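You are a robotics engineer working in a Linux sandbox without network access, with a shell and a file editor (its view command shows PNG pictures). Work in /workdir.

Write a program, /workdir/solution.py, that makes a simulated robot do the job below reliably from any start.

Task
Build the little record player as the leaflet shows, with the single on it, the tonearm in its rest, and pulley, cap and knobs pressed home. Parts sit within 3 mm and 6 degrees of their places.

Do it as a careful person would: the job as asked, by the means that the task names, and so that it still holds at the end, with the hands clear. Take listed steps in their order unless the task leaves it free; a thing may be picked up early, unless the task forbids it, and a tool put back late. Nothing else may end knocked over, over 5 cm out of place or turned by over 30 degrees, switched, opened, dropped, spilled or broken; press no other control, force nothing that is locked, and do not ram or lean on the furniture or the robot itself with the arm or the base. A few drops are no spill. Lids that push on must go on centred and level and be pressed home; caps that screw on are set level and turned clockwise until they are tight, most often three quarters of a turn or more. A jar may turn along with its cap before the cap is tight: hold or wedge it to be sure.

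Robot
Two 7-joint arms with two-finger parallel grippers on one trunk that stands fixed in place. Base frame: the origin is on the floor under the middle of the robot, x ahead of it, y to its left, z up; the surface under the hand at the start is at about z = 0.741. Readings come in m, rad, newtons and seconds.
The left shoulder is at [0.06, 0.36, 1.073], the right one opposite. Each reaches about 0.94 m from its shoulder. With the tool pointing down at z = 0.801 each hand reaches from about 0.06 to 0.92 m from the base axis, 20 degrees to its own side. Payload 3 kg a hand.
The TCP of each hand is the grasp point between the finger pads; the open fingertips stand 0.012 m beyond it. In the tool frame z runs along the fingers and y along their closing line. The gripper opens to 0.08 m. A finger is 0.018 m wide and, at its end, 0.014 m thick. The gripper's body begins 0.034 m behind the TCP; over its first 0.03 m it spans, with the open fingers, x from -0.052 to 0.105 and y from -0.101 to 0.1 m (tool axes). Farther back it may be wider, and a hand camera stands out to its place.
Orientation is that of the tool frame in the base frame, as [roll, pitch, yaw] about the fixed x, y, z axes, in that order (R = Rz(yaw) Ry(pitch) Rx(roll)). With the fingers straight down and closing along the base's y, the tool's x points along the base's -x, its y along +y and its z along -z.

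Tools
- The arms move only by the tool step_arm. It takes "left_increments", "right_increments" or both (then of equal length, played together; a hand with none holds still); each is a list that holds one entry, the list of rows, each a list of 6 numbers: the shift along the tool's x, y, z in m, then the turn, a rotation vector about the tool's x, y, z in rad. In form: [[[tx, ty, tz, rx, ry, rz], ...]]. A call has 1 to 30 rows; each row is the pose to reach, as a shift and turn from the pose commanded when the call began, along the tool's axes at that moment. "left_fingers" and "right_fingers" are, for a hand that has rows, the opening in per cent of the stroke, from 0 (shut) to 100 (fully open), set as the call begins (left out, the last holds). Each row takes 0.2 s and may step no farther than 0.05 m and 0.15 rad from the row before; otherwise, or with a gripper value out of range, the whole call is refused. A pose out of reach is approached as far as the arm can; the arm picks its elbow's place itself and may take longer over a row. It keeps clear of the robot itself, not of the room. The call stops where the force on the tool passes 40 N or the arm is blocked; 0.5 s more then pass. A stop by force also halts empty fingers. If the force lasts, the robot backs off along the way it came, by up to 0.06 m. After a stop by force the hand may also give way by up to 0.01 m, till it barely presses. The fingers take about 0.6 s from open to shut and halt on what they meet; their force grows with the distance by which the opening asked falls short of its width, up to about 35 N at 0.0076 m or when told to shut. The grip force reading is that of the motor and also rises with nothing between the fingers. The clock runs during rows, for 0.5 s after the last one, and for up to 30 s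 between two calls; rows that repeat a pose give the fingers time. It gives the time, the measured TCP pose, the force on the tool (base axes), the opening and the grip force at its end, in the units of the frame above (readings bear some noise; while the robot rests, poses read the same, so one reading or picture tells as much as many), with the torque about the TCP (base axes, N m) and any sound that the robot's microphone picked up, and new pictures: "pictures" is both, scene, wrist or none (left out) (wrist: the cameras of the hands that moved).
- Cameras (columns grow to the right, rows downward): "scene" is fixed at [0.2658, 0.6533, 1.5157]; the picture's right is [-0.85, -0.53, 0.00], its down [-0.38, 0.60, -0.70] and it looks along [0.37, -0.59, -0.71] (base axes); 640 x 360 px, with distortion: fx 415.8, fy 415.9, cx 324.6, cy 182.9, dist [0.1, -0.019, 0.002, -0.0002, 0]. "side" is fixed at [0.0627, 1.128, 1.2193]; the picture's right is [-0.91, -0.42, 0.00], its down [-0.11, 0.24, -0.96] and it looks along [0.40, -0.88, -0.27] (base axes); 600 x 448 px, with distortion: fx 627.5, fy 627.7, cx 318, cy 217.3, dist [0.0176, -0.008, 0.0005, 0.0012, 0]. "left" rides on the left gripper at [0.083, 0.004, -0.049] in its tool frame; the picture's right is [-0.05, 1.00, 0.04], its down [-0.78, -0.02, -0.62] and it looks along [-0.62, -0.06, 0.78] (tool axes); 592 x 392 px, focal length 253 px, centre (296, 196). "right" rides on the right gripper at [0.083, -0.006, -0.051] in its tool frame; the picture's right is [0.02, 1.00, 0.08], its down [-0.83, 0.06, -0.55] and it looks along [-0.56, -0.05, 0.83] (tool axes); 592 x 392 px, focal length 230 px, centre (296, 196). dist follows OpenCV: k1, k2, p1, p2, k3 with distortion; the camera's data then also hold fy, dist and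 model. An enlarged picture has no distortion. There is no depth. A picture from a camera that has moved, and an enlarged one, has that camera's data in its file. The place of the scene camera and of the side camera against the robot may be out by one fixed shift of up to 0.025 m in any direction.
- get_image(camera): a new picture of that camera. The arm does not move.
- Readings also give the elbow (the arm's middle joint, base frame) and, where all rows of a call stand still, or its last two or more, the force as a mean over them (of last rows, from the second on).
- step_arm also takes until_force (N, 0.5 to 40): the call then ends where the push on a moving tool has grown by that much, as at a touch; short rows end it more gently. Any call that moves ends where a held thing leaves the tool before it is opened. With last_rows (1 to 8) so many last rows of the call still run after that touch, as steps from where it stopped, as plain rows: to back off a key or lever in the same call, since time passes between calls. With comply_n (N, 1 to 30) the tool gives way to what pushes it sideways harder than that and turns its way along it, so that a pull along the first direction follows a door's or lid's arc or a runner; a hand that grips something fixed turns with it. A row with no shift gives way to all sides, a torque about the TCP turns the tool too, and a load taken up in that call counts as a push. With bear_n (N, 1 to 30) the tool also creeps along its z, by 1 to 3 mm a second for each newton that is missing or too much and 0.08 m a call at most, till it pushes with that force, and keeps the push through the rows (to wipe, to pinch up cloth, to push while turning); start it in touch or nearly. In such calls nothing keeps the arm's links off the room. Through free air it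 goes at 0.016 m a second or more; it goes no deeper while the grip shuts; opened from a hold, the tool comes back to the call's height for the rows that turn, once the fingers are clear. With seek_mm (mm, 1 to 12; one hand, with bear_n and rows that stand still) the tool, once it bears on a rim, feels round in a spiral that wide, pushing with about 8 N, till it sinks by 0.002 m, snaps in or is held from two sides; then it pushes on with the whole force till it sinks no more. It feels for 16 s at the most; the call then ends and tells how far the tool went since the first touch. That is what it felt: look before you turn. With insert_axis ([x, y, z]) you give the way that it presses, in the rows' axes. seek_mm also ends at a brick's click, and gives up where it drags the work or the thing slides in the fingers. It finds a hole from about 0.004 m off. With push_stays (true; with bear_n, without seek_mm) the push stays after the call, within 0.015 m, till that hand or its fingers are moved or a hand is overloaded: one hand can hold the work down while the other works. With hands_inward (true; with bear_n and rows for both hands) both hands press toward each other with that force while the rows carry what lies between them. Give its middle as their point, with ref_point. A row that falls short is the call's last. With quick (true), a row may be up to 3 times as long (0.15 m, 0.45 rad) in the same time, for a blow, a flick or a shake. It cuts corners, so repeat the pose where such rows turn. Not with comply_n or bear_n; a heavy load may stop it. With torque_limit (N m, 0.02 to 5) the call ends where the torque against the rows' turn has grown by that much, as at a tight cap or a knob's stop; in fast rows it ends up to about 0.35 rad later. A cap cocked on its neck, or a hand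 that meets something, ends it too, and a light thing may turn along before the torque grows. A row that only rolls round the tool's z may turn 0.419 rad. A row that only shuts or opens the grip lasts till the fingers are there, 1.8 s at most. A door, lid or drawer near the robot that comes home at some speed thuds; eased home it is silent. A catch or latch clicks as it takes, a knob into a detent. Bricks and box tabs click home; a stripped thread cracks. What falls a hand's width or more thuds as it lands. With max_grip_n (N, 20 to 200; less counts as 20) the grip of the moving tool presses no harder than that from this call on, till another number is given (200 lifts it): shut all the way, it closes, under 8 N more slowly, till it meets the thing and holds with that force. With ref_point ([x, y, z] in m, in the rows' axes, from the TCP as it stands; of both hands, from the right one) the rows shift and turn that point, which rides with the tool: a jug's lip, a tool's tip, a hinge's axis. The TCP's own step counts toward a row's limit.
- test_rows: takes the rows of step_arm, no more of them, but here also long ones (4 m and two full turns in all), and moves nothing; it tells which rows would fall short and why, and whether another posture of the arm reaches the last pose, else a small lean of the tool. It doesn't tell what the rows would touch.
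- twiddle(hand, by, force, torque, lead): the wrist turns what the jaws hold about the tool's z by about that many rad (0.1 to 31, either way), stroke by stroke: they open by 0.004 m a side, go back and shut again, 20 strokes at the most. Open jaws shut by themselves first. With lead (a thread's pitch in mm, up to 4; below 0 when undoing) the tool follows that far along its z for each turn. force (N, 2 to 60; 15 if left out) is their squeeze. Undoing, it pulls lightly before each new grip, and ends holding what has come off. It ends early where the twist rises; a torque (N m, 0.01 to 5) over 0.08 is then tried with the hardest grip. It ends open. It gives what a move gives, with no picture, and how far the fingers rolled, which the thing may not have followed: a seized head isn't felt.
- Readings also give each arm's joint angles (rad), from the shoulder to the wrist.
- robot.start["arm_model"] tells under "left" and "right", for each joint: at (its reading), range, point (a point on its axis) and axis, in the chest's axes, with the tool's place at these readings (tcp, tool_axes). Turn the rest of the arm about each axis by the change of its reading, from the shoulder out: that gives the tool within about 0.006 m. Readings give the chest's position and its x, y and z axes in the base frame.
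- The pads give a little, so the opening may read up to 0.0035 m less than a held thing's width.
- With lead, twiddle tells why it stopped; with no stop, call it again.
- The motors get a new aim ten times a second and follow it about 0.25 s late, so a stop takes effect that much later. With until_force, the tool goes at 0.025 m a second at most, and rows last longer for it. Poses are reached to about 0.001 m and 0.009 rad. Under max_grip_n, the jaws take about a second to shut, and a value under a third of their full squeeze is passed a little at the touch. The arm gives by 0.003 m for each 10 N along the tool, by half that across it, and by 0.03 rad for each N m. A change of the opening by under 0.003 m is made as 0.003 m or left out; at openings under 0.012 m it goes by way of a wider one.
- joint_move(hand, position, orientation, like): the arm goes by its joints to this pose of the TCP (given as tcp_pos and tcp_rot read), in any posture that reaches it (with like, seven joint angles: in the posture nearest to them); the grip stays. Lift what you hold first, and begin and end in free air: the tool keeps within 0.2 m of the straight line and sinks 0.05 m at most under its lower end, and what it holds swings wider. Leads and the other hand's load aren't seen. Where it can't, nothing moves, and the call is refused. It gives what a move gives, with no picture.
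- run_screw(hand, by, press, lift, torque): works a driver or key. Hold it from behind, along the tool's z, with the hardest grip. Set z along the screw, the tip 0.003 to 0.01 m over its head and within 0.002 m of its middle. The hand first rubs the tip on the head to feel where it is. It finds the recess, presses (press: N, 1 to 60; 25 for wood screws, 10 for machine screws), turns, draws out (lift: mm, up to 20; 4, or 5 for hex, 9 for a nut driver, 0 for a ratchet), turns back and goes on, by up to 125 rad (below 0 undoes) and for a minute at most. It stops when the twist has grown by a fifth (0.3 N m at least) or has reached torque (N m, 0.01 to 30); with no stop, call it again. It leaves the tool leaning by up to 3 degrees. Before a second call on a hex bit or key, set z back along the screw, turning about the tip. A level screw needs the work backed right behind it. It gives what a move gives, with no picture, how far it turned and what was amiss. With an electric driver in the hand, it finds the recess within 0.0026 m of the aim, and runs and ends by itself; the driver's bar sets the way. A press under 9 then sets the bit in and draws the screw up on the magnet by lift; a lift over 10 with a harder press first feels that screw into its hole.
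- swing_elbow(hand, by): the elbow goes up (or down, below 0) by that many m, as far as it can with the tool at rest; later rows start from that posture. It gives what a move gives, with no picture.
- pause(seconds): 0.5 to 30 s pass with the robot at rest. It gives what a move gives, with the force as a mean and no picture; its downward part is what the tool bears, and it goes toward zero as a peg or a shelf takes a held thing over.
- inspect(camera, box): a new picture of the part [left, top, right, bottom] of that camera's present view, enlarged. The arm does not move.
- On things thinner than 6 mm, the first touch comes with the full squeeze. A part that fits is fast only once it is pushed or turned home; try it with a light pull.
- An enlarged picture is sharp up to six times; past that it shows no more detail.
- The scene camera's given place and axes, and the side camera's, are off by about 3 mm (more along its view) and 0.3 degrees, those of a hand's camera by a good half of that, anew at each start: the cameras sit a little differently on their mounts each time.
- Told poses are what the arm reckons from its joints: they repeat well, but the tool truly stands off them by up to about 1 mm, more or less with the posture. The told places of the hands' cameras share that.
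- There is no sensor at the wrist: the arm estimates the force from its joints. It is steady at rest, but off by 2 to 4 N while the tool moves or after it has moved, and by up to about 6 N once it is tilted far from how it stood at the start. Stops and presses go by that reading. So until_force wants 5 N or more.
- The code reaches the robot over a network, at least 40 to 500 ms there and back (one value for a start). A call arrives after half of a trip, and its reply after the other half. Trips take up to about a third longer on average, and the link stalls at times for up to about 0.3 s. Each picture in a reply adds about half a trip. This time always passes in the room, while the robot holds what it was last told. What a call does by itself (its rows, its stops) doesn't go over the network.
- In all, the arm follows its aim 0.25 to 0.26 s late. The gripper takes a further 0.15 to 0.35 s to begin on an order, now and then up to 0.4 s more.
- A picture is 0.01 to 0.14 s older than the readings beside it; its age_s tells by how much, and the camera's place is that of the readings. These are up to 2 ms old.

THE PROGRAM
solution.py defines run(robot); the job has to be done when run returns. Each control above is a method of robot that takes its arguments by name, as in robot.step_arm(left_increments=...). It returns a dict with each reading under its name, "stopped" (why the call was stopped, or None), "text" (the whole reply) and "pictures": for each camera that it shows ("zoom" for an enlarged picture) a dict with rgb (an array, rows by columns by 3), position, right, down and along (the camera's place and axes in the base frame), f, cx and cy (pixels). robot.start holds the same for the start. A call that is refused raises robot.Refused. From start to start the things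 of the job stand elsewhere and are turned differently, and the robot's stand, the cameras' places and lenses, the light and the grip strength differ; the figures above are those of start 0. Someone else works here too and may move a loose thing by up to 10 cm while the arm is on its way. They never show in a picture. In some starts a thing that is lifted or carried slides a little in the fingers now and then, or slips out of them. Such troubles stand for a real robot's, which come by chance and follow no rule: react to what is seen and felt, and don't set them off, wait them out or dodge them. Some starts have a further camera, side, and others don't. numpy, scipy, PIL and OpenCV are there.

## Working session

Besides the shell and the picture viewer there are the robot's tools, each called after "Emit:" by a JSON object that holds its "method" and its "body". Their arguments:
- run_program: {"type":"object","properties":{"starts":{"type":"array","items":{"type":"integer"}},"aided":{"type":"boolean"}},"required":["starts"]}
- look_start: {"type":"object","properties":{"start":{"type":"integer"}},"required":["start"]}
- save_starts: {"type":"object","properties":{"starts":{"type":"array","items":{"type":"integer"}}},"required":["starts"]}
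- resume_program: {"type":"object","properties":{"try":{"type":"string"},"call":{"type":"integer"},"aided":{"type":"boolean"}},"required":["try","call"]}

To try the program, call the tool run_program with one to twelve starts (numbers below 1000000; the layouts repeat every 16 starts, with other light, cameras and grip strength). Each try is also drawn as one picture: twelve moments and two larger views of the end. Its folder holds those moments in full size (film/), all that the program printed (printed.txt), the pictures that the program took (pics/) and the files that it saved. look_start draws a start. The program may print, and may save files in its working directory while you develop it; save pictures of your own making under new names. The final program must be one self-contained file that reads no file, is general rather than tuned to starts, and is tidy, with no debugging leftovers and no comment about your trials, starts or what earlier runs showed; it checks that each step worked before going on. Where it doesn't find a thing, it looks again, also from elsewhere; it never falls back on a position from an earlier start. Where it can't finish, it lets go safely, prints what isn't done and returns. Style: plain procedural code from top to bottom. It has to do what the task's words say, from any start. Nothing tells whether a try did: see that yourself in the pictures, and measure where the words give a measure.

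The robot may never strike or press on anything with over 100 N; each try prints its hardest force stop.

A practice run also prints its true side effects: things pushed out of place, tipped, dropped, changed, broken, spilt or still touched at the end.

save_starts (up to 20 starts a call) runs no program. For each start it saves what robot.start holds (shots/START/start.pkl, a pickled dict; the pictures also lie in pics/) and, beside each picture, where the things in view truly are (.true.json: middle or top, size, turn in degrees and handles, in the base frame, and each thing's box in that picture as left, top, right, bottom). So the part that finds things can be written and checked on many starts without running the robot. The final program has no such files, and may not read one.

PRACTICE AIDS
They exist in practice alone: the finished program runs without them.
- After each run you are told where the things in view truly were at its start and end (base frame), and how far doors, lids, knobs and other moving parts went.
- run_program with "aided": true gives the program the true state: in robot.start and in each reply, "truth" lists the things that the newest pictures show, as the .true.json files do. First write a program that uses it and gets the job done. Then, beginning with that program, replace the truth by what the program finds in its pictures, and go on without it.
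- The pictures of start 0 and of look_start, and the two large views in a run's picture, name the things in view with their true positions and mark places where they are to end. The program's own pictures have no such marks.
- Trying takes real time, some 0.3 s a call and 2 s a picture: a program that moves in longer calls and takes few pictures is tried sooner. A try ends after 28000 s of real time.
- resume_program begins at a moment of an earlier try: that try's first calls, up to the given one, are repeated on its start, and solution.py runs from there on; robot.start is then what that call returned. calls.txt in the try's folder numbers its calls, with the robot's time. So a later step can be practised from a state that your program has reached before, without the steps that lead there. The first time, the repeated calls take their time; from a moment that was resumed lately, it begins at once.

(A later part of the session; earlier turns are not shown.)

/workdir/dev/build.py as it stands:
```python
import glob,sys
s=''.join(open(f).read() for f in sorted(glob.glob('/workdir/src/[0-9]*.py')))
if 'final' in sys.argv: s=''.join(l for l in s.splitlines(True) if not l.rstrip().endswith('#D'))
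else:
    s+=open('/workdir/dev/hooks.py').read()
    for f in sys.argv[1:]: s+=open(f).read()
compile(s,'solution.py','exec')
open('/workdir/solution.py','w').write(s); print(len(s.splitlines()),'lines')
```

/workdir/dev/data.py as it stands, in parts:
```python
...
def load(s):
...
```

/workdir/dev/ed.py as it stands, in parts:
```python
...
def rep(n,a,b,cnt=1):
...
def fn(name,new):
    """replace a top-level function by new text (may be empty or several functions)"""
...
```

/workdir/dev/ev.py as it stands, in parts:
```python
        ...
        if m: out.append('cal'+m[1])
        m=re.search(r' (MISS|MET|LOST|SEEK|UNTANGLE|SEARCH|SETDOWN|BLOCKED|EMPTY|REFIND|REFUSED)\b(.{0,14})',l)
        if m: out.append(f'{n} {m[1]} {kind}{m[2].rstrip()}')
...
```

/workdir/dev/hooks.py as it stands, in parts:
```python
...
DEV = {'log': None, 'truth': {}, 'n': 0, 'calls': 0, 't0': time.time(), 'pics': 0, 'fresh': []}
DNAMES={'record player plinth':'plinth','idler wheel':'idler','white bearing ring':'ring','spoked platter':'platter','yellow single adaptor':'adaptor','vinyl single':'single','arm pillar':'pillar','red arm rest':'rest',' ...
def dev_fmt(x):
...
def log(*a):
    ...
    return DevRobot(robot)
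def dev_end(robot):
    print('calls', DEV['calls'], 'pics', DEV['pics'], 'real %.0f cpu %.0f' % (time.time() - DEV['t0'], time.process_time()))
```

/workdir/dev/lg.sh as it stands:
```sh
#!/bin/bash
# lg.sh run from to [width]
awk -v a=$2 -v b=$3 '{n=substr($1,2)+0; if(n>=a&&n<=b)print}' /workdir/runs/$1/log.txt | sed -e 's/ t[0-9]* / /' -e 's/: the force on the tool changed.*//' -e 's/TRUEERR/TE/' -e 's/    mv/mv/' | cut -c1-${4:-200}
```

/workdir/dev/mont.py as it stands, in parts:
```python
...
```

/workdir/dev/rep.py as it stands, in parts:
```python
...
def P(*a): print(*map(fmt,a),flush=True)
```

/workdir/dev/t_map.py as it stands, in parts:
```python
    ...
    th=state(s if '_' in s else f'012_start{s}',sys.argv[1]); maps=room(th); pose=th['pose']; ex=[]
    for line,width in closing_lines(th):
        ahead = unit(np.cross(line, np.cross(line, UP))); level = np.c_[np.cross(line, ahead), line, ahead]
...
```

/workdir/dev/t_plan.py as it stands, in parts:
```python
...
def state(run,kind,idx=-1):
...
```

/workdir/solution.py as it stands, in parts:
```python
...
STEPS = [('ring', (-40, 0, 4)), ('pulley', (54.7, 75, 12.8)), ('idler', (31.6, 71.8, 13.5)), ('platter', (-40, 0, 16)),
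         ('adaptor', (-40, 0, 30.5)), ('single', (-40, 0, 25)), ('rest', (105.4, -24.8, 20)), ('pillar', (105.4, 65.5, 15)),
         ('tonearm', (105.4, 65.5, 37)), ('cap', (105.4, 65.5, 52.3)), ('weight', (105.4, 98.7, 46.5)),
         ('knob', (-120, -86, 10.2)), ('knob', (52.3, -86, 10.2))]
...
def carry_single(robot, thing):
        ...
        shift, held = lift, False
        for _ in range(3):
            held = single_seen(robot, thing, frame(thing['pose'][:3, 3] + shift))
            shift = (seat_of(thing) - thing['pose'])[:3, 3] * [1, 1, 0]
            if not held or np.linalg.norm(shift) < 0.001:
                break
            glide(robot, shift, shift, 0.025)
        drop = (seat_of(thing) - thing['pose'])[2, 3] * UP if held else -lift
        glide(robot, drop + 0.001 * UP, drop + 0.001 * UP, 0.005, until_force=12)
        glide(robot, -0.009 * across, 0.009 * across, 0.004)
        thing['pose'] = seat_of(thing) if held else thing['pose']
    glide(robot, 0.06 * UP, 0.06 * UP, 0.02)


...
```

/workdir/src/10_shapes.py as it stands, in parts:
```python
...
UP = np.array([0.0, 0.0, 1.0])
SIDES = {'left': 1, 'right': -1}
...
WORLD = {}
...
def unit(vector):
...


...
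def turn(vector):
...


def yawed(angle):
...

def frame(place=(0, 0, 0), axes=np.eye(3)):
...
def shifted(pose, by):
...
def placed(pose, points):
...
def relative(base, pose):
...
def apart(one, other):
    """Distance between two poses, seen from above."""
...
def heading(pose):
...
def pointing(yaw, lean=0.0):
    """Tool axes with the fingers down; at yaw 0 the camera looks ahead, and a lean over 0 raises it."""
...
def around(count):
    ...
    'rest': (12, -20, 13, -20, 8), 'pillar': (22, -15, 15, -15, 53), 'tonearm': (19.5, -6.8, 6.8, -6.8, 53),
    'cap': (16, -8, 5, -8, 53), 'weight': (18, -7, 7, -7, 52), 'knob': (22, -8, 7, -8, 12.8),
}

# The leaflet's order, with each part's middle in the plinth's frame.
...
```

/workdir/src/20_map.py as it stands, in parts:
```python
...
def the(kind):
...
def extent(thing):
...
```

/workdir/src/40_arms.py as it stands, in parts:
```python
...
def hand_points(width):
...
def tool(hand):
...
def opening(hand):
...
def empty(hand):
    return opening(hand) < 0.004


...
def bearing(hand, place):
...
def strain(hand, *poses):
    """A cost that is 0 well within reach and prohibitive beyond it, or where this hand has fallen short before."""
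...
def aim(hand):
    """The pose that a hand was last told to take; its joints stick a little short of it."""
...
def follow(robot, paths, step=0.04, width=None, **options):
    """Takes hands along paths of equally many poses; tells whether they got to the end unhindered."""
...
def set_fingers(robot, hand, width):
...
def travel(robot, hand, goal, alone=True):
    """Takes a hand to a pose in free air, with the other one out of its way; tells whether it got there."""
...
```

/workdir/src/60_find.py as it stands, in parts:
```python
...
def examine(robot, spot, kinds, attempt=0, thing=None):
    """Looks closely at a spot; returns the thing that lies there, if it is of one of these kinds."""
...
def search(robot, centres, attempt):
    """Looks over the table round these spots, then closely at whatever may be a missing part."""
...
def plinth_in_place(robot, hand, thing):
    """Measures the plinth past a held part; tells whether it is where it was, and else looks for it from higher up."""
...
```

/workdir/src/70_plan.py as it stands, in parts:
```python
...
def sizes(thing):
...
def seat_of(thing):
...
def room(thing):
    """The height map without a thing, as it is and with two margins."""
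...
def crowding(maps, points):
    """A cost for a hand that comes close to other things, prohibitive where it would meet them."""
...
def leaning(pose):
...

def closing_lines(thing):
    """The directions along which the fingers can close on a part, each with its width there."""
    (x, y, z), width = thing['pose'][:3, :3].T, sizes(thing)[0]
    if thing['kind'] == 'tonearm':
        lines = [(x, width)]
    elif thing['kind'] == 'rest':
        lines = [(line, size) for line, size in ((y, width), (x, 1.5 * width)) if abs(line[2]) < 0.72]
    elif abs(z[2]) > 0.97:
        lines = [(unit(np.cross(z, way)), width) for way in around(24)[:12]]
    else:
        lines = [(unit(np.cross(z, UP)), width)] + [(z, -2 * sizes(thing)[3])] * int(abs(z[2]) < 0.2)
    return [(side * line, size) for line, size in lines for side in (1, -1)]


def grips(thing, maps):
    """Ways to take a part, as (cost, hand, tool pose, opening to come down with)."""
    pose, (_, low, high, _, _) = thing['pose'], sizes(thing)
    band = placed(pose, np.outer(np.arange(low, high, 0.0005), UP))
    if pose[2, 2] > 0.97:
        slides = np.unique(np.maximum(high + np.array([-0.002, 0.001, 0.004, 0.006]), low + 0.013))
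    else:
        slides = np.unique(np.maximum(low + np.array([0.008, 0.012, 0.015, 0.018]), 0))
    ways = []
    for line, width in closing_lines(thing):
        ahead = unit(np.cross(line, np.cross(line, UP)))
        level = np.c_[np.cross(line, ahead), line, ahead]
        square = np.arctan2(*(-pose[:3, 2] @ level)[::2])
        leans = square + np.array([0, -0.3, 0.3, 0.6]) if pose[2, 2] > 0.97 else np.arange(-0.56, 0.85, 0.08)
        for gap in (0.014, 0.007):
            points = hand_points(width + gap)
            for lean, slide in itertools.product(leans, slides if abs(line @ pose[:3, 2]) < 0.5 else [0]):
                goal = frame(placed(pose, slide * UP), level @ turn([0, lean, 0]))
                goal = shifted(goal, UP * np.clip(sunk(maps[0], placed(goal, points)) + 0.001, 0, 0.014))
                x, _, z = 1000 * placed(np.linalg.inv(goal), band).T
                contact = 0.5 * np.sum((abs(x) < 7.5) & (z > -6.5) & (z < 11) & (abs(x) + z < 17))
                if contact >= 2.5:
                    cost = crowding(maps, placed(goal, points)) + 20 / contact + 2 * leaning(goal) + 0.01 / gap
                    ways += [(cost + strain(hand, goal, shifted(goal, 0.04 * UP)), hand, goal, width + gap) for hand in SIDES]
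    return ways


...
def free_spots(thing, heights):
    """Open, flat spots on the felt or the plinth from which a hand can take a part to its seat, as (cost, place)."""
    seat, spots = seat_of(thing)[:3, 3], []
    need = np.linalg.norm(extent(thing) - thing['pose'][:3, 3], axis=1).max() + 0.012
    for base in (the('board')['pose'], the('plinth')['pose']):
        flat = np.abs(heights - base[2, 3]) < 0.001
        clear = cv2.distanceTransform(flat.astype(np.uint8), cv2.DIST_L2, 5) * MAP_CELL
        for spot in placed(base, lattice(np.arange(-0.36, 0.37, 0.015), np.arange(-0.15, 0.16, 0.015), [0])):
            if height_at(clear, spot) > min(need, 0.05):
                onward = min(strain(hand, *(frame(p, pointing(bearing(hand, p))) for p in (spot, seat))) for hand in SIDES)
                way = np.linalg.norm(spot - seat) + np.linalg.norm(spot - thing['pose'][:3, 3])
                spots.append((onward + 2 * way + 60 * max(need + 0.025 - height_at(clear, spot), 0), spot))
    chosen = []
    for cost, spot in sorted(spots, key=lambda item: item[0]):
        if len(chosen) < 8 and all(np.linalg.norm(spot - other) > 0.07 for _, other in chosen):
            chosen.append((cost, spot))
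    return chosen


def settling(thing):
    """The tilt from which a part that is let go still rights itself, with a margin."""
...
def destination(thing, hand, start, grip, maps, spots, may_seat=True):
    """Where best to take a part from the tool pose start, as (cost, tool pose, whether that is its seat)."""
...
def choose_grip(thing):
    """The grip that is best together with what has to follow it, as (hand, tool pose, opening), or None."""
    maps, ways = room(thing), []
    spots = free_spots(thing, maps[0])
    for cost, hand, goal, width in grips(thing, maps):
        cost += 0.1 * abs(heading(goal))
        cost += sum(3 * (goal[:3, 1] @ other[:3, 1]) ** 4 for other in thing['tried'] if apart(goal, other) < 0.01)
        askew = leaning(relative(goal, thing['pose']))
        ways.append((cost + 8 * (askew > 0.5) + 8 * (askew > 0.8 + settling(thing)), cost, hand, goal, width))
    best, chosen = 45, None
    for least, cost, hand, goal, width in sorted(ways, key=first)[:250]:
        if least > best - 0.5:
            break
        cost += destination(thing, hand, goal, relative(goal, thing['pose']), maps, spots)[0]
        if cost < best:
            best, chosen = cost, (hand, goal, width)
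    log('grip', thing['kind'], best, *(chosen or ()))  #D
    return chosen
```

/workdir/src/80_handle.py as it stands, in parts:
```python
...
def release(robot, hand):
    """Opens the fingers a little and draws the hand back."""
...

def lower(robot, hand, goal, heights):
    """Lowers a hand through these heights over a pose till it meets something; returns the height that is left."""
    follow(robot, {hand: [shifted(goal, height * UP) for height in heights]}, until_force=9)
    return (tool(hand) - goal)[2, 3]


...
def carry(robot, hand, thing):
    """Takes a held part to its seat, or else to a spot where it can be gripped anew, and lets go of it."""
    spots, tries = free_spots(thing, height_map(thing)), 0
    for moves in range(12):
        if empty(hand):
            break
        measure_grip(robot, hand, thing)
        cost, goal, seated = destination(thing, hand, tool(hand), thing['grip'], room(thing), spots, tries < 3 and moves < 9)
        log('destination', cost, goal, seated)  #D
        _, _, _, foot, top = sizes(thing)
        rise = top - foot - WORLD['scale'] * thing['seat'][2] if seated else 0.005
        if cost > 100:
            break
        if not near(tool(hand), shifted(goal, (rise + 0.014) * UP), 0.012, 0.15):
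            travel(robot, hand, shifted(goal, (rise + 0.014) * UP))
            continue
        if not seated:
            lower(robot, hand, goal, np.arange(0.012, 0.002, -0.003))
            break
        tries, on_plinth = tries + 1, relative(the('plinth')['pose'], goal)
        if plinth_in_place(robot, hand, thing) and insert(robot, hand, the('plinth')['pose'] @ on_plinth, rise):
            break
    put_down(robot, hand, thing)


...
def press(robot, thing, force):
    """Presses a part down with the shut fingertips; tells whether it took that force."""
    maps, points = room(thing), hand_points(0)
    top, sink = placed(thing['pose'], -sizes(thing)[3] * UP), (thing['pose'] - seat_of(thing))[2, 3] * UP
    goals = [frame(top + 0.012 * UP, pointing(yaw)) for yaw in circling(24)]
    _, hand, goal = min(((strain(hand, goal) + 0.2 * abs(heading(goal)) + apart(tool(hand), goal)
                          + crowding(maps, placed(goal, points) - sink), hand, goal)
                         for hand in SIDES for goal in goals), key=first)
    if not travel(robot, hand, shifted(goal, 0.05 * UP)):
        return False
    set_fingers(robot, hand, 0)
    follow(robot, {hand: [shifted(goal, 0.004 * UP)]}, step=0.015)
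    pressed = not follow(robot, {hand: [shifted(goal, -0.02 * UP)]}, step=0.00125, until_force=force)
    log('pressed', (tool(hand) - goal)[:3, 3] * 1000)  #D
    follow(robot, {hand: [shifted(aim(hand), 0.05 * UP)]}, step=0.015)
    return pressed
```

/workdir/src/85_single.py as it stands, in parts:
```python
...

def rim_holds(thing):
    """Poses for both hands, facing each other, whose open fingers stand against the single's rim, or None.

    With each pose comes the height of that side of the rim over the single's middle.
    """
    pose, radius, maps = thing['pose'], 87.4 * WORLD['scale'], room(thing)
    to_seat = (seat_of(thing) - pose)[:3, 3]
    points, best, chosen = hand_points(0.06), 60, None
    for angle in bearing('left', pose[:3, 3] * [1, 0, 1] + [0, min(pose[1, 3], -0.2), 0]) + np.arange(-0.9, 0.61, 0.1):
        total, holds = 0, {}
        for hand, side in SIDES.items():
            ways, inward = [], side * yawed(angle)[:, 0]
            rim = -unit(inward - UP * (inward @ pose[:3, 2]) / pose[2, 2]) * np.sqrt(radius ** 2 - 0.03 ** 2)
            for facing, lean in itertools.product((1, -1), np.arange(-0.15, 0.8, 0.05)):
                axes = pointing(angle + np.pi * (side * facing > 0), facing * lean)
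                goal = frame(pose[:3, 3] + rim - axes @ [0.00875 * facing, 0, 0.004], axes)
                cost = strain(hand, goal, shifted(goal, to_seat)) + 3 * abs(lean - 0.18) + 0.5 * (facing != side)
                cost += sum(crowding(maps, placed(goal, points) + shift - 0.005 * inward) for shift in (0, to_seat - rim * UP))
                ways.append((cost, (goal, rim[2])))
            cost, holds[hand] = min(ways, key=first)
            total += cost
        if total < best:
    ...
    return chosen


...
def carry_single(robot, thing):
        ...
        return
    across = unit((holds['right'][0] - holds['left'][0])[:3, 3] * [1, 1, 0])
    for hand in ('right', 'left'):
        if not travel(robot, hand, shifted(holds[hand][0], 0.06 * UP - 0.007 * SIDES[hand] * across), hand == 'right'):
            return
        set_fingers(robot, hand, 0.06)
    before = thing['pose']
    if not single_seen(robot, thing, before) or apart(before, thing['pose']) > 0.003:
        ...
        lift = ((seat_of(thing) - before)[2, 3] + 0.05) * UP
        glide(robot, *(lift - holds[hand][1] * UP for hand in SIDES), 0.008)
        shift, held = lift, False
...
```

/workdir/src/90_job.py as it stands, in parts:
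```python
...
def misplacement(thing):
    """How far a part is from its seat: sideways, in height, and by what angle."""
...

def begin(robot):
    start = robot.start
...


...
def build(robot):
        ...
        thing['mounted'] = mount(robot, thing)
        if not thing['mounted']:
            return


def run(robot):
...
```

View /tmp/m.png

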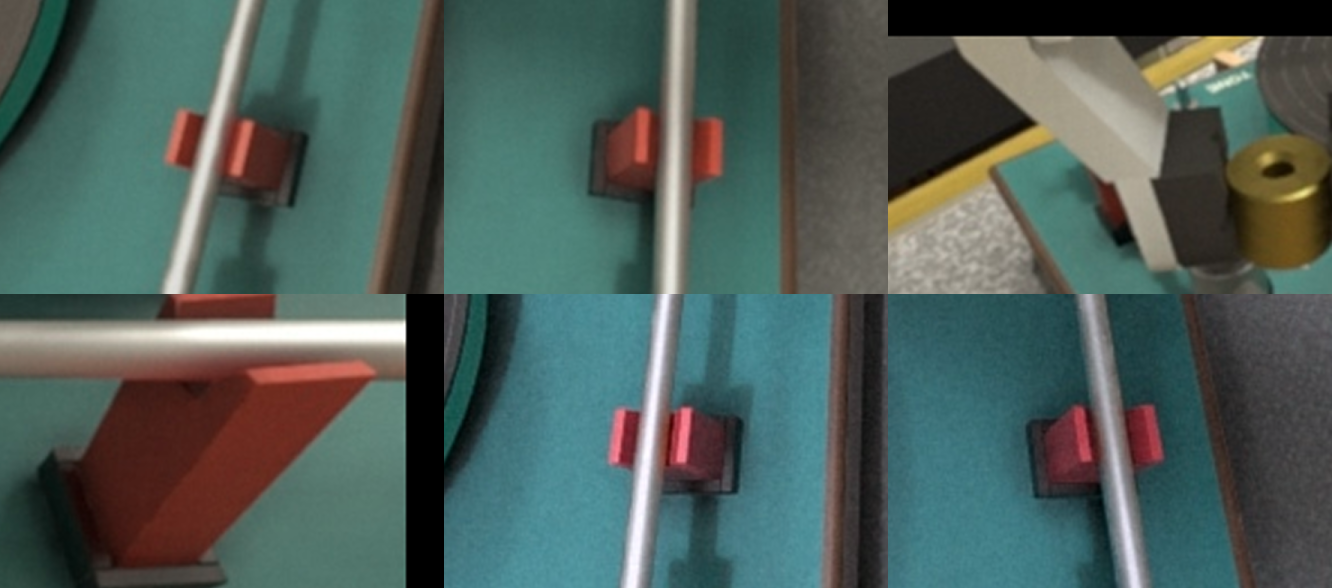

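```bash
cd /workdir; cat > dev/met.py <<'EOF'
import re,glob,sys
for f in sorted(sum((glob.glob(f'/workdir/runs/{a}*/log.txt') for a in sys.argv[1:]),[])):
    L=open(f).read().split('\n'); kind=''; te=''
    for i,l in enumerate(L):
        m=re.search(r'== (\w+)',l)
        if m: kind=m[1]
        m=re.search(r'held .*TRUEERR (\[.*?\]) tilt (\d+)',l)
        if m: te=m[1]+' t'+m[2]
        if 'MET at' in l:
            e=re.search(r'err (\[.*?\]) F (\[.*?\])',L[i-1])
            nx=[x for x in L[i+1:i+6] if 'down to' in x]
            t=[int(x.split()[1][1:]) for x in L[i:i+2]]
            print(f.split('/')[-2][2:],l.split()[0],kind,re.search(r'at .*',l)[0],'TE',te,'err',e[1],'F',e[2],'->',nx and nx[0].split('to')[1],'%ds'%(t[1]-t[0]))
EOF
python dev/met.py 011 012; python - <<'EOF'
import re,glob,numpy as np
D={}
for f in glob.glob('/workdir/runs/01[12]*/log.txt'):
    for l in open(f):
        m=re.search(r'== (\w+)',l)
        if m: kind=m[1]
        m=re.search(r'down to \[(.*?)\]',l)
        if m: D.setdefault(kind,[]).append(np.array(m[1].split(),float))
for k,v in D.items(): v=np.array(v); print(k,len(v),np.hypot(v[:,0],v[:,1]).max().round(1),v[:,2].min(),v[:,2].max(),end=' | ')
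EOF
```

```text
1_start1 #226 idler at 12 rise 12.8 TE [0.3 0.1 0] t0 err [-0.19 0.08 3.16] F [-0.9 -0.7 0] ->  [-0.19 0.28 11.8] 1s
1_start3 #225 idler at 11.9 rise 12.7 TE [-0.7 -0.5 -0.8] t0 err [-0.28 -0.25 3.26] F [1 0.3 -0.4] ->  [-0.18 0.15 11.6] 1s
2_start10 #300 idler at 10.4 rise 11.7 TE [0 -0.2 -0.9] t0 err [0.11 0.2 10.4] F [-0.3 1.2 1.4] ->  [-0.59 0.3 -0.03] 4s
2_start11 #191 pulley at 9.17 rise 10.6 TE [-0.4 -0 -0.3] t0 err [-0.26 0.52 9.17] F [-1.9 -0.4 -3.4] ->  [-1.26 0.32 1.37] 5s
2_start11 #226 idler at 11 rise 12.4 TE [0.2 0.1 0.4] t0 err [-0 0.56 11] F [-1.5 1.3 -0.3] ->  [-0.8 -0.04 -0.16] 6s
2_start14 #244 pulley at 9.05 rise 10 TE [-0.2 -0.2 -1.2] t0 err [-0.36 0.47 9.05] F [-0.2 -1.9 -1.8] ->  [-2.36 -2.33 1.55] 6s
2_start2 #231 pulley at 9.26 rise 9.9 TE [-0 0.5 0] t0 err [0.04 0.51 9.26] F [0.8 -0.4 -1.1] ->  [-0.36 0.31 1.06] 3s
2_start2 #267 idler at 11.1 rise 11.6 TE [0.3 0.1 0] t0 err [-0.22 -0.18 11.1] F [0.2 -0.8 -0.1] ->  [-0.42 0.22 1.02] 4s
2_start5 #239 idler at 11.4 rise 12 TE [-0.1 -0.1 -0.1] t0 err [0.34 0.89 11.3] F [0.3 0.1 0.8] ->  [-0.26 -0.11 0.45] 4s
2_start7 #218 pulley at 9.05 rise 9.97 TE [-0.1 0 -0.5] t0 err [-0.13 -0.25 9.05] F [-0.5 1 -1.2] ->  [-1.13 -0.05 1.45] 6s
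2_start8 #311 idler at 10.1 rise 11.7 TE [0.2 -0.1 -0.2] t0 err [0.01 0.15 10.1] F [1.4 2.2 2.7] ->  [-2.39 0.65 -0.14] 7s
2_start8 #528 weight at 8.04 rise 11.7 TE [-0.4 0.1 -0.9] t0 err [-0.63 0.86 8.04] F [-0.9 -1.3 -0.8] ->  [-3.33 -2.64 -0.36] 9s
ring 18 0.6 -0.29 0.88 | pulley 13 3.3 -1.32 2.25 | idler 13 2.5 -0.16 11.8 | platter 14 1.2 -0.62 27.9 | adaptor 13 0.6 -0.19 0.48 | rest 12 0.6 -0.47 1.39 | pillar 11 0.9 -0.35 0.58 | tonearm 5 0.8 -0.84 1.4 | cap 5 0.9 0.07 1.69 | weight 5 4.2 -0.53 0.16 | knob 10 1.0 0.6 2.14 | 
```

```bash
cd /workdir; dev/lg.sh 012_start8 150 200 140 | grep -v " mv " | grep -v "^#[0-9]*mv" | head -24; echo; dev/lg.sh 012_start3 255 282 140 | grep -v "^#[0-9]*mv" | head -14; grep -h "identify.* pull0" runs/012_start8/log.txt | head -1;  grep -h "identify <[^>]*> adap" runs/012_start3/log.txt | head -1
```

```text
#155 identify <596.3 14.9 805.1 y180 t0.3> ring0.99 ring0.99 ring0.85 TE [-0.7 -0.1 0.1] tilt 0
#155 == ring aside 0.62 above -0.104 angle 0.271
#159 identify <528.5 -396.0 761.8 y156 t39.8> pull-0.00 pull-0.07 pull-0.13 TE [-19.5 59 5.8] tilt 89
#163 identify <524.9 -417.1 752.7 y-91 t86.7> pull0.03 pull0.00 pull-0.12 TE [-23.1 37.9 -3.3] tilt 89
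#163 SEARCH 1 0 ['pulley']
#167 blob 1.97 <549.3 -453.6 761.1 y-0 t0.0>
#171 identify <548.2 -456.2 756.5 y-18 t86.4> pull0.37 pull0.35 weig0.32 weig0.30 pull0.29 TE [0.2 -1.2 0.5] tilt 89
#171 blob 1.96 <444.3 -210.6 770.4 y-0 t0.0>
#175 identify <442.0 -196.6 772.6 y180 t0.0> pill0.83 pill0.83 idle0.29 idle0.29 weig0.26 TE [-0 0.4 -0.4] tilt 0
#175 blob 1.77 <588.3 -272.1 806.1 y-0 t0.0>
#179 identify <593.3 -292.5 800.6 y-0 t0.2> adap0.23 knob0.20 idle0.18 idle0.18 ring0.16 TE [163 -442 35.6] tilt 0
#179 blob 1.51 <681.3 -584.1 761.1 y-0 t0.0>
#183 identify <690.1 -575.2 777.4 y151 t93.3> knob0.30 knob0.25 pull0.18 pull0.17 knob0.12 TE [28.1 -362 10.4] tilt 0
#183 blob 1.47 <636.3 -234.6 806.1 y-0 t0.0>
#187 identify <657.4 -254.4 806.2 y-151 t95.9> idle0.37 idle0.32 cap0.29 cap0.26 pull0.25 TE [-23.6 -407 42.2] tilt 0
#187 SEARCH 6 0 ['pulley']

#258 identify <650.3 39.0 812.8 y60 t0.2> plat0.92 plat0.92 TE [-0.7 0 -0.2] tilt 0
#258 == platter aside 0.476 above -0.0001 angle 0.224
#262 identify <555.1 224.8 752.3 y44 t21.2> adap-0.32 adap-0.37 adap-0.38 TE [25.1 70.8 -7.7] tilt 0
#267 identify <554.0 221.8 742.6 y148 t92.3> adap-0.32 adap-0.32 adap-0.34 TE [24 67.8 -17.4] tilt 0
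#267 SEARCH 1 0 ['adaptor']
#272 blob 2.73 <528.7 154.7 764.2 y-0 t0.0>
#276 identify <528.9 154.0 759.9 y-0 t0.3> adap0.82 adap0.47 adap0.39 weig0.20 weig0.20 TE [-1.1 -0 -0.1] tilt 0
#276 == adaptor aside 168 above -67.1 angle 0.307
#276 grip adaptor 7.32 left <529.0 154.0 766.6 y-60 t163.1> 0.0505
#278 before grip 0.754 [-0.07 -0.11 -0.11] TE [-1.1 -0.1 -0.2] tilt 0
#95 t212 identify <400.3 314.6 766.1 y0 t0.4> knob0.71 knob0.70 pull0.51 pull0.41 weig0.38 TRUEERR [0.3 -0.4 -0.9] tilt 0
#101 t235 identify <535.2 205.7 759.7 y-0 t0.2> adap0.80 adap0.40 adap0.31 weig0.22 weig0.22 TRUEERR [-0.8 -0.3 -0.3] tilt 0
```

```bash
cd /workdir; grep -h "identify <[^>]*> pull" runs/012_start8/log.txt | cut -c1-150; grep -h "identify <[^>]*> sing" runs/012_start8/log.txt | head -1 | cut -c1-100; grep " board " runs/012_start8/log.txt; ls runs/012_start8 | grep -E "id_pulley" | head -8 | tr '\n' ' '; python dev/mont.py /tmp/m.png 4 0.6 1 $(ls runs/012_start8/o171*) $(ls runs/012_start8/o2[0-3]*id_pulley* | head -2)
```

```text
#118 t270 identify <546.8 -405.6 765.7 y39 t89.7> pull0.69 pull0.56 pull0.56 weig0.25 weig0.25 TRUEERR [-0.2 0.4 -0.3] tilt 90
#159 t354 identify <528.5 -396.0 761.8 y156 t39.8> pull-0.00 pull-0.07 pull-0.13 TRUEERR [-19.5 59 5.8] tilt 89
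#163 t362 identify <524.9 -417.1 752.7 y-91 t86.7> pull0.03 pull0.00 pull-0.12 TRUEERR [-23.1 37.9 -3.3] tilt 89
#171 t375 identify <548.2 -456.2 756.5 y-18 t86.4> pull0.37 pull0.35 weig0.32 weig0.30 pull0.29 TRUEERR [0.2 -1.2 0.5] tilt 89
#223 t483 identify <548.4 -454.6 755.8 y-12 t89.1> pull0.68 pull0.60 pull0.54 weig0.37 weig0.27 TRUEERR [0.4 0.4 -0.2] tilt 89
#241 t521 identify <594.9 -69.2 807.4 y60 t89.2> pull0.72 pull0.62 pull0.62 TRUEERR [-0.1 -0.2 -0.6] tilt 89
#261 t568 identify <591.5 -70.4 809.5 y0 t1.4> pull0.76 pull0.54 pull0.53 TRUEERR [0.5 -0.4 -0.5] tilt 0
#280 t601 identify <646.7 -85.1 814.4 y0 t1.8> pull0.73 pull0.52 pull0.49 TRUEERR [-0.3 -0.1 -0.6] tilt 0
#290 t619 identify <646.8 -85.0 813.9 y-0 t0.2> pull0.80 pull0.56 pull0.51 TRUEERR [-0.2 0 -0.1] tilt 0
#82 t167 identify <596.2 -297.4 792.6 y-0 t0.4> sing0.87 sing0.56 TRUEERR [0.2 -0.4 -0.4] tilt 0
#46 t97 board <543.7 -23.9 758.4 y-90 t0.0> 0.582
o118_026_id_pulley0.jpg o118_026_id_pulley1.jpg o159_036_id_pulley0.jpg o159_036_id_pulley1.jpg o163_037_id_pulley0.jpg o163_037_id_pulley1.jpg o171_038_id_pulley0.jpg o171_038_id_pulley1.jpg 
```

View /tmp/m.png

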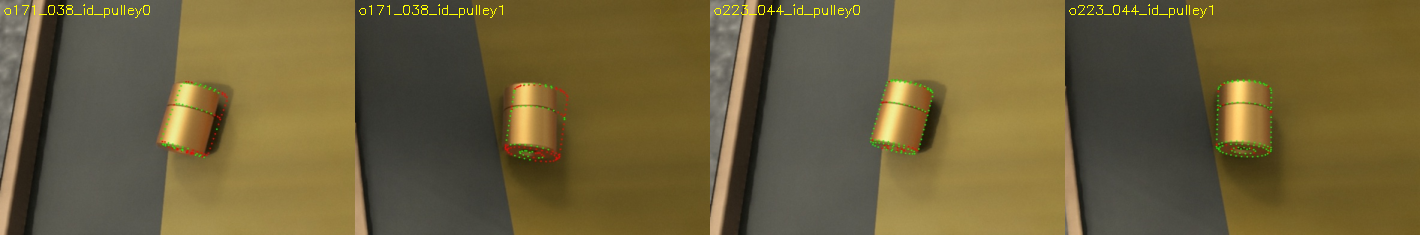

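```bash
cd /workdir/dev; grep -h " w-\?[0-3]\.[0-9] " ../runs/012_start2/log.txt | grep -o " w-\?[0-9.]* g[0-9]*" | sort | uniq -c | head -4; cat > /tmp/e.py <<'EOF'
import sys; sys.path.insert(0,'/workdir/dev')
from ed import *
rep('10',"""'cap': (16, -8, 5, -8, 53), 'weight': (18, -7, 7, -7, 52), 'knob': (22, -8, 7, -8, 12.8),
""","""'cap': (16, -8, 5, -8, 53), 'weight': (18, -7, 7, -7, 52), 'knob': (22, -8, 7, -8, 12.8),
    'rod': (6.6, -9, 0, -3.3, 53),
""")
fn('closing_lines','''
def closing_lines(thing):
    """The directions along which the fingers can close on a part, as (direction, width there, cost)."""
    kind, (x, y, z), width = thing['kind'], thing['pose'][:3, :3].T, sizes(thing)[0]
    if kind == 'tonearm':
        return [(x, width, 0)]
    if kind == 'rod':
        return [(turn(roll * y) @ x, width, 0) for roll in np.linspace(-0.4, 0.4, 11)]
    if kind != 'rest' and abs(z[2]) > 0.97:
        return [(unit(np.cross(z, way)), width, 0) for way in around(24)[:12]]
    over_corners = [(way, np.ptp(extent(thing) @ way), 14) for way in around(24)[:12]]
    if kind == 'rest':
        return [(line, size, 0) for line, size in ((y, width), (x, 1.5 * width)) if abs(line[2]) < 0.72] + over_corners
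    return [(unit(np.cross(z, UP)), width, 0)] + [(z, -2 * sizes(thing)[3], 0)] * int(abs(z[2]) < 0.2) + over_corners


def handholds(thing):
    """Where a part can be gripped, as (cost, piece); the tonearm also offers its rod."""
    distances = (25, 35, 50, 60) if thing['kind'] == 'tonearm' else ()
    return [(0, thing)] + [(y / 8, {'kind': 'rod', 'pose': thing['pose'] @ frame([0, -y * WORLD['scale'], 0])})
                           for y in distances]
''')
rep('70',"""    for line, width in closing_lines(thing):
        ahead = unit(np.cross(line, np.cross(line, UP)))
        level = np.c_[np.cross(line, ahead), line, ahead]
""","""    for (line, width, base), side in itertools.product(closing_lines(thing), (1, -1)):
        ahead = unit(np.cross(line, np.cross(line, UP)))
        level = np.c_[side * np.cross(line, ahead), side * line, ahead]
""")
rep('70',"np.array([0, -0.3, 0.3, 0.6])","np.array([-0.3, -0.15, 0, 0.15, 0.3, 0.6])")
rep('70',"cost = crowding(maps, placed(goal, points)) + 20 / contact","cost = base + crowding(maps, placed(goal, points)) + 20 / contact")
rep('70',"""onward = min(strain(hand, *(frame(p, pointing(bearing(hand, p))) for p in (spot, seat))) for hand in SIDES)""",
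"""onward = min(strain(hand, *(frame(p, pointing(bearing(hand, p), -0.3)) for p in (spot, seat))) for hand in SIDES)""")
rep('70',"""    for cost, hand, goal, width in grips(thing, maps):
        cost += 0.1 * abs(heading(goal))
        cost += sum(3 * (goal[:3, 1] @ other[:3, 1]) ** 4 for other in thing['tried'] if apart(goal, other) < 0.01)
        askew = leaning(relative(goal, thing['pose']))
        ways.append((cost + 8 * (askew > 0.5) + 8 * (askew > 0.8 + settling(thing)), cost, hand, goal, width))
    best, chosen = 45, None
""","""    for extra, piece in handholds(thing):
        for cost, hand, goal, width in grips(piece, maps):
            cost += extra + 0.1 * abs(heading(goal))
            cost += sum(3 * (goal[:3, 1] @ other[:3, 1]) ** 4 for other in thing['tried'] if apart(goal, other) < 0.01)
            askew = leaning(relative(goal, thing['pose']))
            ways.append((cost + 8 * (askew > 0.5) + 8 * (askew > 0.8 + settling(thing)), cost, hand, goal, width))
    best, chosen = 70, None
""")
fn('insert','''
def insert(robot, hand, goal, rise, spiral):
    """Lowers a held part onto its pin by feel, from rise over its seat, where it meets the pin; tells whether it went on."""
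    follow(robot, {hand: [shifted(goal, (rise + 0.006) * UP), shifted(goal, (rise + 0.003) * UP)]}, step=0.01)
    left = lower(robot, hand, goal, np.r_[rise + np.arange(0.002, -0.004, -0.001), np.arange(rise - 0.005, 0, -0.002), 0])
    if left > 0.004 and not empty(hand):
        log('MET at', left * 1000, 'rise', rise * 1000)  #D
        left = lower(robot, hand, goal, np.r_[np.arange(left, 0, -0.001), 0], 14)
    if left > 0.004 and not empty(hand):
        follow(robot, {hand: [aim(hand)] * 5}, bear_n=10, seek_mm=spiral, insert_axis=(-UP @ aim(hand)[:3, :3]).tolist())
        log('SEEK', (tool(hand) - goal)[:3, 3] * 1000)  #D
        left = lower(robot, hand, goal, np.r_[np.arange((tool(hand) - goal)[2, 3], 0, -0.002), 0])
    log('down to', (tool(hand) - goal)[:3, 3] * 1000)  #D
    if left > 0.004:
        follow(robot, {hand: [shifted(aim(hand), (rise + 0.014 - left) * UP)]}, step=0.005)
    return left <= 0.004
''')
rep('80',"def lower(robot, hand, goal, heights):","def lower(robot, hand, goal, heights, force=9):")
rep('80',"for height in heights]}, until_force=9)","for height in heights]}, until_force=force)")
rep('80',"""        if plinth_in_place(robot, hand, thing) and insert(robot, hand, the('plinth')['pose'] @ on_plinth, rise):""",
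"""        spiral = 1 if thing['kind'] == 'weight' else 2 + tries
        if plinth_in_place(robot, hand, thing) and insert(robot, hand, the('plinth')['pose'] @ on_plinth, rise, spiral):""")
rep('80',"""    goals = [frame(top + 0.012 * UP, pointing(yaw)) for yaw in circling(24)]
    _, hand, goal = min(((strain(hand, goal) + 0.2 * abs(heading(goal)) + apart(tool(hand), goal)
""","""    goals = [frame(top, pointing(yaw, lean)) @ frame([0.005 * np.sign(lean), 0, -0.012])
             for yaw in circling(24) for lean in (-0.3, -0.15, 0, 0.15, 0.3)]
    _, hand, goal = min(((strain(hand, goal) + 0.2 * abs(heading(goal)) + apart(tool(hand), goal) + 12 * leaning(goal)
""")
rep('40',"opening(hand) < 0.004","opening(hand) < 0.002")
fn('rim_holds','''
def rim_hold(thing, hand, angle, maps):
    """The best way for a hand's open fingers to stand against one side of the single's rim.

    It is given as (cost, tool pose, opening, height of that side of the rim over the single's middle).
    """
    pose, side, ways = thing['pose'], SIDES[hand], []
    inward, to_seat = side * yawed(angle)[:, 0], (seat_of(thing) - pose)[:3, 3]
    outward = -unit(inward - UP * (inward @ pose[:3, 2]) / pose[2, 2])
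    for extra, width, depth in ((0, 0.06, 0.004), (3, 0.04, 0.006), (6, 0.03, 0.008)):
        points, rim = hand_points(width), outward * np.sqrt((87.4 * WORLD['scale']) ** 2 - width ** 2 / 4)
        for facing, lean in itertools.product((1, -1), np.arange(-0.15, 0.8, 0.05)):
            goal = frame(pose[:3, 3] + rim, pointing(angle + np.pi * (side * facing > 0), facing * lean))
            goal = goal @ frame([-0.00875 * facing, 0, -depth])
            cost = extra + strain(hand, goal, shifted(goal, to_seat)) + 3 * abs(lean - 0.18) + 0.5 * (facing != side)
            cost += sum(crowding(maps, placed(goal, points) + shift - 0.005 * inward) for shift in (0, to_seat - rim * UP))
            ways.append((cost, goal, width, rim[2]))
    return min(ways, key=first)


def rim_holds(thing):
    """Holds on the single's rim for both hands, facing each other, or None."""
    maps, (x, y, z) = room(thing), thing['pose'][:3, 3]
    pairs = [{hand: rim_hold(thing, hand, angle, maps) for hand in SIDES}
             for angle in bearing('left', np.array([x, min(y, -0.2), z])) + np.arange(-0.9, 0.61, 0.05)]
    cost, holds = min(((sum(map(first, pair.values())), pair) for pair in pairs), key=first)
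    log('rim holds', cost, *[x for h in holds.values() for x in h])  #D
    return holds if cost < 60 else None
''')
rep('85',"""    across = unit((holds['right'][0] - holds['left'][0])[:3, 3] * [1, 1, 0])
    for hand in ('right', 'left'):
        if not travel(robot, hand, shifted(holds[hand][0], 0.06 * UP - 0.007 * SIDES[hand] * across), hand == 'right'):
            return
        set_fingers(robot, hand, 0.06)
""","""    across = unit((holds['right'][1] - holds['left'][1])[:3, 3] * [1, 1, 0])
    for hand in ('right', 'left'):
        _, goal, width, _ = holds[hand]
        if not travel(robot, hand, shifted(goal, 0.06 * UP - 0.007 * SIDES[hand] * across), hand == 'right'):
            return
        set_fingers(robot, hand, width)
""")
rep('85',"holds[hand][1] * UP","holds[hand][3] * UP")
rep('90',"""def begin(robot):""",'''def straighten(robot, thing):
    """Pinches a part that leans in its seat from both sides of where it ought to stand."""
    cost, hand, goal, width = min(grips({**thing, 'pose': seat_of(thing)}, room(thing)), key=first, default=(100,) * 4)
    log('STRAIGHTEN', cost, hand, goal, width)  #D
    if cost < 40 and travel(robot, hand, shifted(goal, 0.05 * UP)):
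        set_fingers(robot, hand, width + 0.012)
        if lower(robot, hand, goal, np.linspace(0.03, 0, 8)) < 0.003:
            set_fingers(robot, hand, 0)
        release(robot, hand)


def review(robot):
    """Looks again at the parts that later steps may have shifted, and stands the rest upright if it leans."""
    for thing in map(the, ('single', 'rest', 'tonearm')):
        for attempt in range(3):
            found = examine(robot, seat_of(thing), [thing['kind']], attempt, thing)
            aside, above, angle = misplacement({**thing, **found}) if found else (np.inf,) * 3
            log('REVIEW', thing['kind'], aside * 1000, above * 1000, np.degrees(angle))  #D
            thing['mounted'] = max(aside, above) < 0.003 and angle < 0.07
            if thing['mounted']:
                break
            if thing['kind'] == 'rest' and attempt < 2:
                straighten(robot, thing)


def begin(robot):''')
rep('90',"""        if not thing['mounted']:
            return
""","""        if not thing['mounted']:
            return
    review(robot)
""")
EOF
python /tmp/e.py && cat > t_choose.py <<'EOF'
from t_plan import *
off.log=P
for a in sys.argv[1:]:
    kind,s=a.split(':'); th=state(s if '_' in s else f'012_start{s}',kind); t=time.time(); print(a,end=' ')
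    if kind=='single': rim_holds(th)
    else:
        w=choose_grip(th)
        if w:
            g=relative(w[1],th['pose']); maps=room(th); d=destination(th,w[0],w[1],g,maps,free_spots(th,maps[0])); P('     grip',g[:3,3]*1000,g[:3,2],'dest',*d)
    print('     %.1fs'%(time.time()-t))
EOF
python t_choose.py tonearm:{0,3,7,10,11,14} pulley:{9,13,15} single:5 | cut -c1-200
```

```text
     15  w0.0 g0
      5  w0.3 g0
tonearm:0 grip tonearm 9.906 right <476.0 -38.0 775.7 y90.2 t170.6> 0.0202
     grip [23.5 0.96 5.92] [0 -0.16 -0.99] dest 1.53 <662.9 -142.0 834.0 y-179.8 t170.8> True
     2.1s
tonearm:3 grip tonearm 10.14 right <495.9 -4.2 777.6 y83.7 t167.2> 0.0204
     grip [24.8 0.67 0.46] [-0.15 -0.16 -0.98] dest 1.852 <652.9 -107.9 837.5 y165.2 t167.5> True
     1.1s
tonearm:7 grip tonearm 10.29 right <479.9 55.0 765.4 y87.3 t170.4> 0.0202
     grip [23.3 0.73 4.55] [-0 -0.16 -0.99] dest 1.889 <639.1 -22.4 822.4 y169.0 t170.8> True
     0.7s
tonearm:10 grip tonearm 9.763 right <396.4 -157.6 773.9 y84.3 t170.6> 0.0202
     grip [23.4 0.82 5.04] [-0 -0.16 -0.99] dest 1.782 <543.4 -282.0 831.5 y161.5 t170.8> True
     2.7s
tonearm:11 grip tonearm 13.56 right <513.4 49.4 772.7 y75.3 t163.2> 0.0205
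     grip [-25.4 1.76 -0.18] [0.29 -0.24 -0.93] dest 3.002 <689.4 -127.4 830.7 y-3.0 t158.1> True
     1.3s
tonearm:14 grip tonearm 10.8 left <403.2 130.2 776.0 y-95.7 t177.5> 0.0253
     grip [1.31 -0.05 13.8] [-0.15 -0 -0.99] dest 2.401 <630.1 -22.1 829.2 y-170.4 t171.4> True
     0.5s
pulley:9 grip pulley 32.74 left <644.1 196.4 765.2 y-90.0 t175.4> 0.0353
     grip [0.55 0 6.8] [-0.46 -0.88 0.03] dest 16.59 <648.9 -9.3 808.2 y-90.0 t175.4> False
     0.6s
pulley:13 grip pulley 14.97 left <645.5 287.2 766.0 y41.3 t147.9> 0.028
     grip [-1.71 0 7.43] [-0.85 0 -0.53] dest 11.58 <732.7 128.4 812.3 y-90.0 t134.2> False
     1.7s
pulley:15 grip pulley 19.47 left <534.5 135.1 761.1 y-103.3 t170.7> 0.0329
     grip [-1.32 -0.26 8.2] [0 1 -0] dest 17.19 <682.7 90.6 805.6 y180.0 t180.0> False
     5.6s
single:5 rim holds 17.35 10.11 <527.7 -393.2 786.1 y144.0 t139.9> 0.03 0.0002 7.24 <678.3 -502.7 792.3 y144.0 t174.3> 0.03 -0.0002
     2.6s
```

```bash
cd /workdir/dev; ls ../runs/012_start2 | grep -v "^o[0-9]"; ls ../runs | tail -15 | tr '\n' ' '; cat > /tmp/e.py <<'EOF'
import sys; sys.path.insert(0,'/workdir/dev')
from ed import *
rep('85',"for extra, width, depth in ((0, 0.06, 0.004), (3, 0.04, 0.006), (6, 0.03, 0.008)):","for extra, width in ((0, 0.06), (1, 0.076), (2, 0.044), (5, 0.03)):")
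rep('85',"frame([-0.00875 * facing, 0, -depth])","frame([-0.00875 * facing, 0, -np.interp(lean, (0.4, 0.7), (0.004, 0.008))])")
EOF
python /tmp/e.py; python t_choose.py single:{5,10,11,0} | cut -c1-200; python - <<'EOF'
import json
T=json.load(open('/workdir/shots/0/pics/000_scene.true.json')); T=T if isinstance(T,list) else T.get('things',T)
for t in T:
    if t['name'] in('tonearm','red arm rest','record player plinth'): print(t)
EOF
```

```text
calls.txt
film
film.png
log.txt
pics
printed.txt
solution.py
views.pkl
011_start3 011_start4 011_start6 012_start0 012_start10 012_start11 012_start13 012_start14 012_start15 012_start2 012_start3 012_start5 012_start7 012_start8 012_start9 single:5 rim holds 40.06 35.25 <537.4 -383.0 786.3 y135.4 t145.6> 0.03 0.0003 4.814 <662.8 -506.7 790.5 y135.4 t171.4> 0.076 -0.0002
     3.5s
single:10 rim holds 4.12 2.06 <472.0 -107.6 817.0 y157.0 t168.5> 0.06 -0.0002 2.06 <629.5 -174.4 817.3 y157.0 t168.5> 0.06 0.0002
     3.4s
single:11 rim holds 4.62 2.56 <663.3 108.0 813.4 y-94.8 t168.5> 0.06 0.0001 2.06 <648.3 -72.2 813.2 y85.2 t168.5> 0.06 -0.0001
     3.3s
single:0 rim holds 4.6 2.54 <557.2 49.1 818.8 y140.9 t171.4> 0.06 -0.0002 2.06 <690.7 -59.2 818.6 y140.9 t168.5> 0.06 0.0002
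     3.4s
{'name': 'record player plinth', 'centre': [0.624, -0.043, 0.797], 'size': [0.273, 0.207, 0.093], 'yaw': -90.0, 'tilt': 0, 'foot_top_z': [0.751, 0.844], 'box': [287, 112, 409, 215]}
{'name': 'red arm rest', 'centre': [0.417, -0.446, 0.76], 'size': [0.017, 0.011, 0.038], 'yaw': -120.0, 'tilt': 0, 'foot_top_z': [0.741, 0.779], 'box': [472, 104, 482, 118]}
{'name': 'tonearm', 'centre': [0.471, -0.009, 0.773], 'size': [0.028, 0.187, 0.023], 'yaw': -180.0, 'tilt': 0, 'foot_top_z': [0.762, 0.785], 'box': [376, 167, 415, 220]}
```

```bash
cd /workdir/dev; cat > /tmp/e.py <<'EOF'
import sys; sys.path.insert(0,'/workdir/dev')
from ed import *
rep('85',"(seat_of(thing) - pose)[:3, 3]\n    outward","(seat_of(thing) - pose)[:3, 3] + 0.003 * UP\n    outward")
rep('85',"drop + 0.001 * UP, drop + 0.001 * UP","drop + 0.0025 * UP, drop + 0.0025 * UP")
s=open('hooks.py').read()
s=s.replace("def dev_end(robot):\n",'''def dev_judge(robot):
    T = {}
    for cam in ('scene', 'left', 'right'):
        for t in robot.get_image(camera=cam).get('truth') or []:
            if t['name'] in DNAMES and 'size' in t: T[(t['name'], *np.round(t['centre'], 2))] = t
    if not T: return
    pl = [t for t in T.values() if DNAMES[t['name']] == 'plinth'][0]; sc = WORLD['scale']; out = []
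    base = frame([*pl['centre'][:2], pl['foot_top_z'][0] + 46 * sc], yawed(np.radians(pl['yaw'])))
    for kind, seat in STEPS:
        c = [t for t in T.values() if DNAMES[t['name']] == kind]
        if not c: continue
        want = (np.array(seat) + ([5, -56.2, 3.5] if kind == 'tonearm' else 0)) * sc
        t = min(c, key=lambda t: np.linalg.norm(placed(base, want) - t['centre']))
        e = (placed(np.linalg.inv(base), t['centre']) - want) * 1000; dy = (t['yaw'] - pl['yaw'] + 90) % 180 - 90 if kind in ('rest', 'tonearm') else 0
        if np.abs(e).max() > 1.9 or 2 < t['tilt'] < 178 or abs(dy) > 2: out.append(f"{kind} {dev_fmt(e.round(1))} t{t['tilt']} y{dy}")
    print('JUDGE', '; '.join(out) or 'all tight'); log('JUDGE', '; '.join(out) or 'all tight')
def dev_end(robot):
    if DEV['fresh']: dev_judge(robot)
''')
open('hooks.py','w').write(s)
s=open('ev.py').read()
s=s.replace("REFUSED)","REFUSED|STRAIGHTEN)")
open('ev.py','w').write(s)
EOF
python /tmp/e.py; python t_choose.py single:5 | cut -c1-200; cd ..; python dev/build.py; python -c "import ast;ast.parse(open('solution.py').read())"
```

```text
single:5 rim holds 13.15 8.679 <527.7 -393.2 786.1 y144.0 t139.9> 0.03 0.0002 4.471 <673.7 -499.4 790.5 y144.0 t171.4> 0.06 -0.0002
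     3.3s
1624 lines
```

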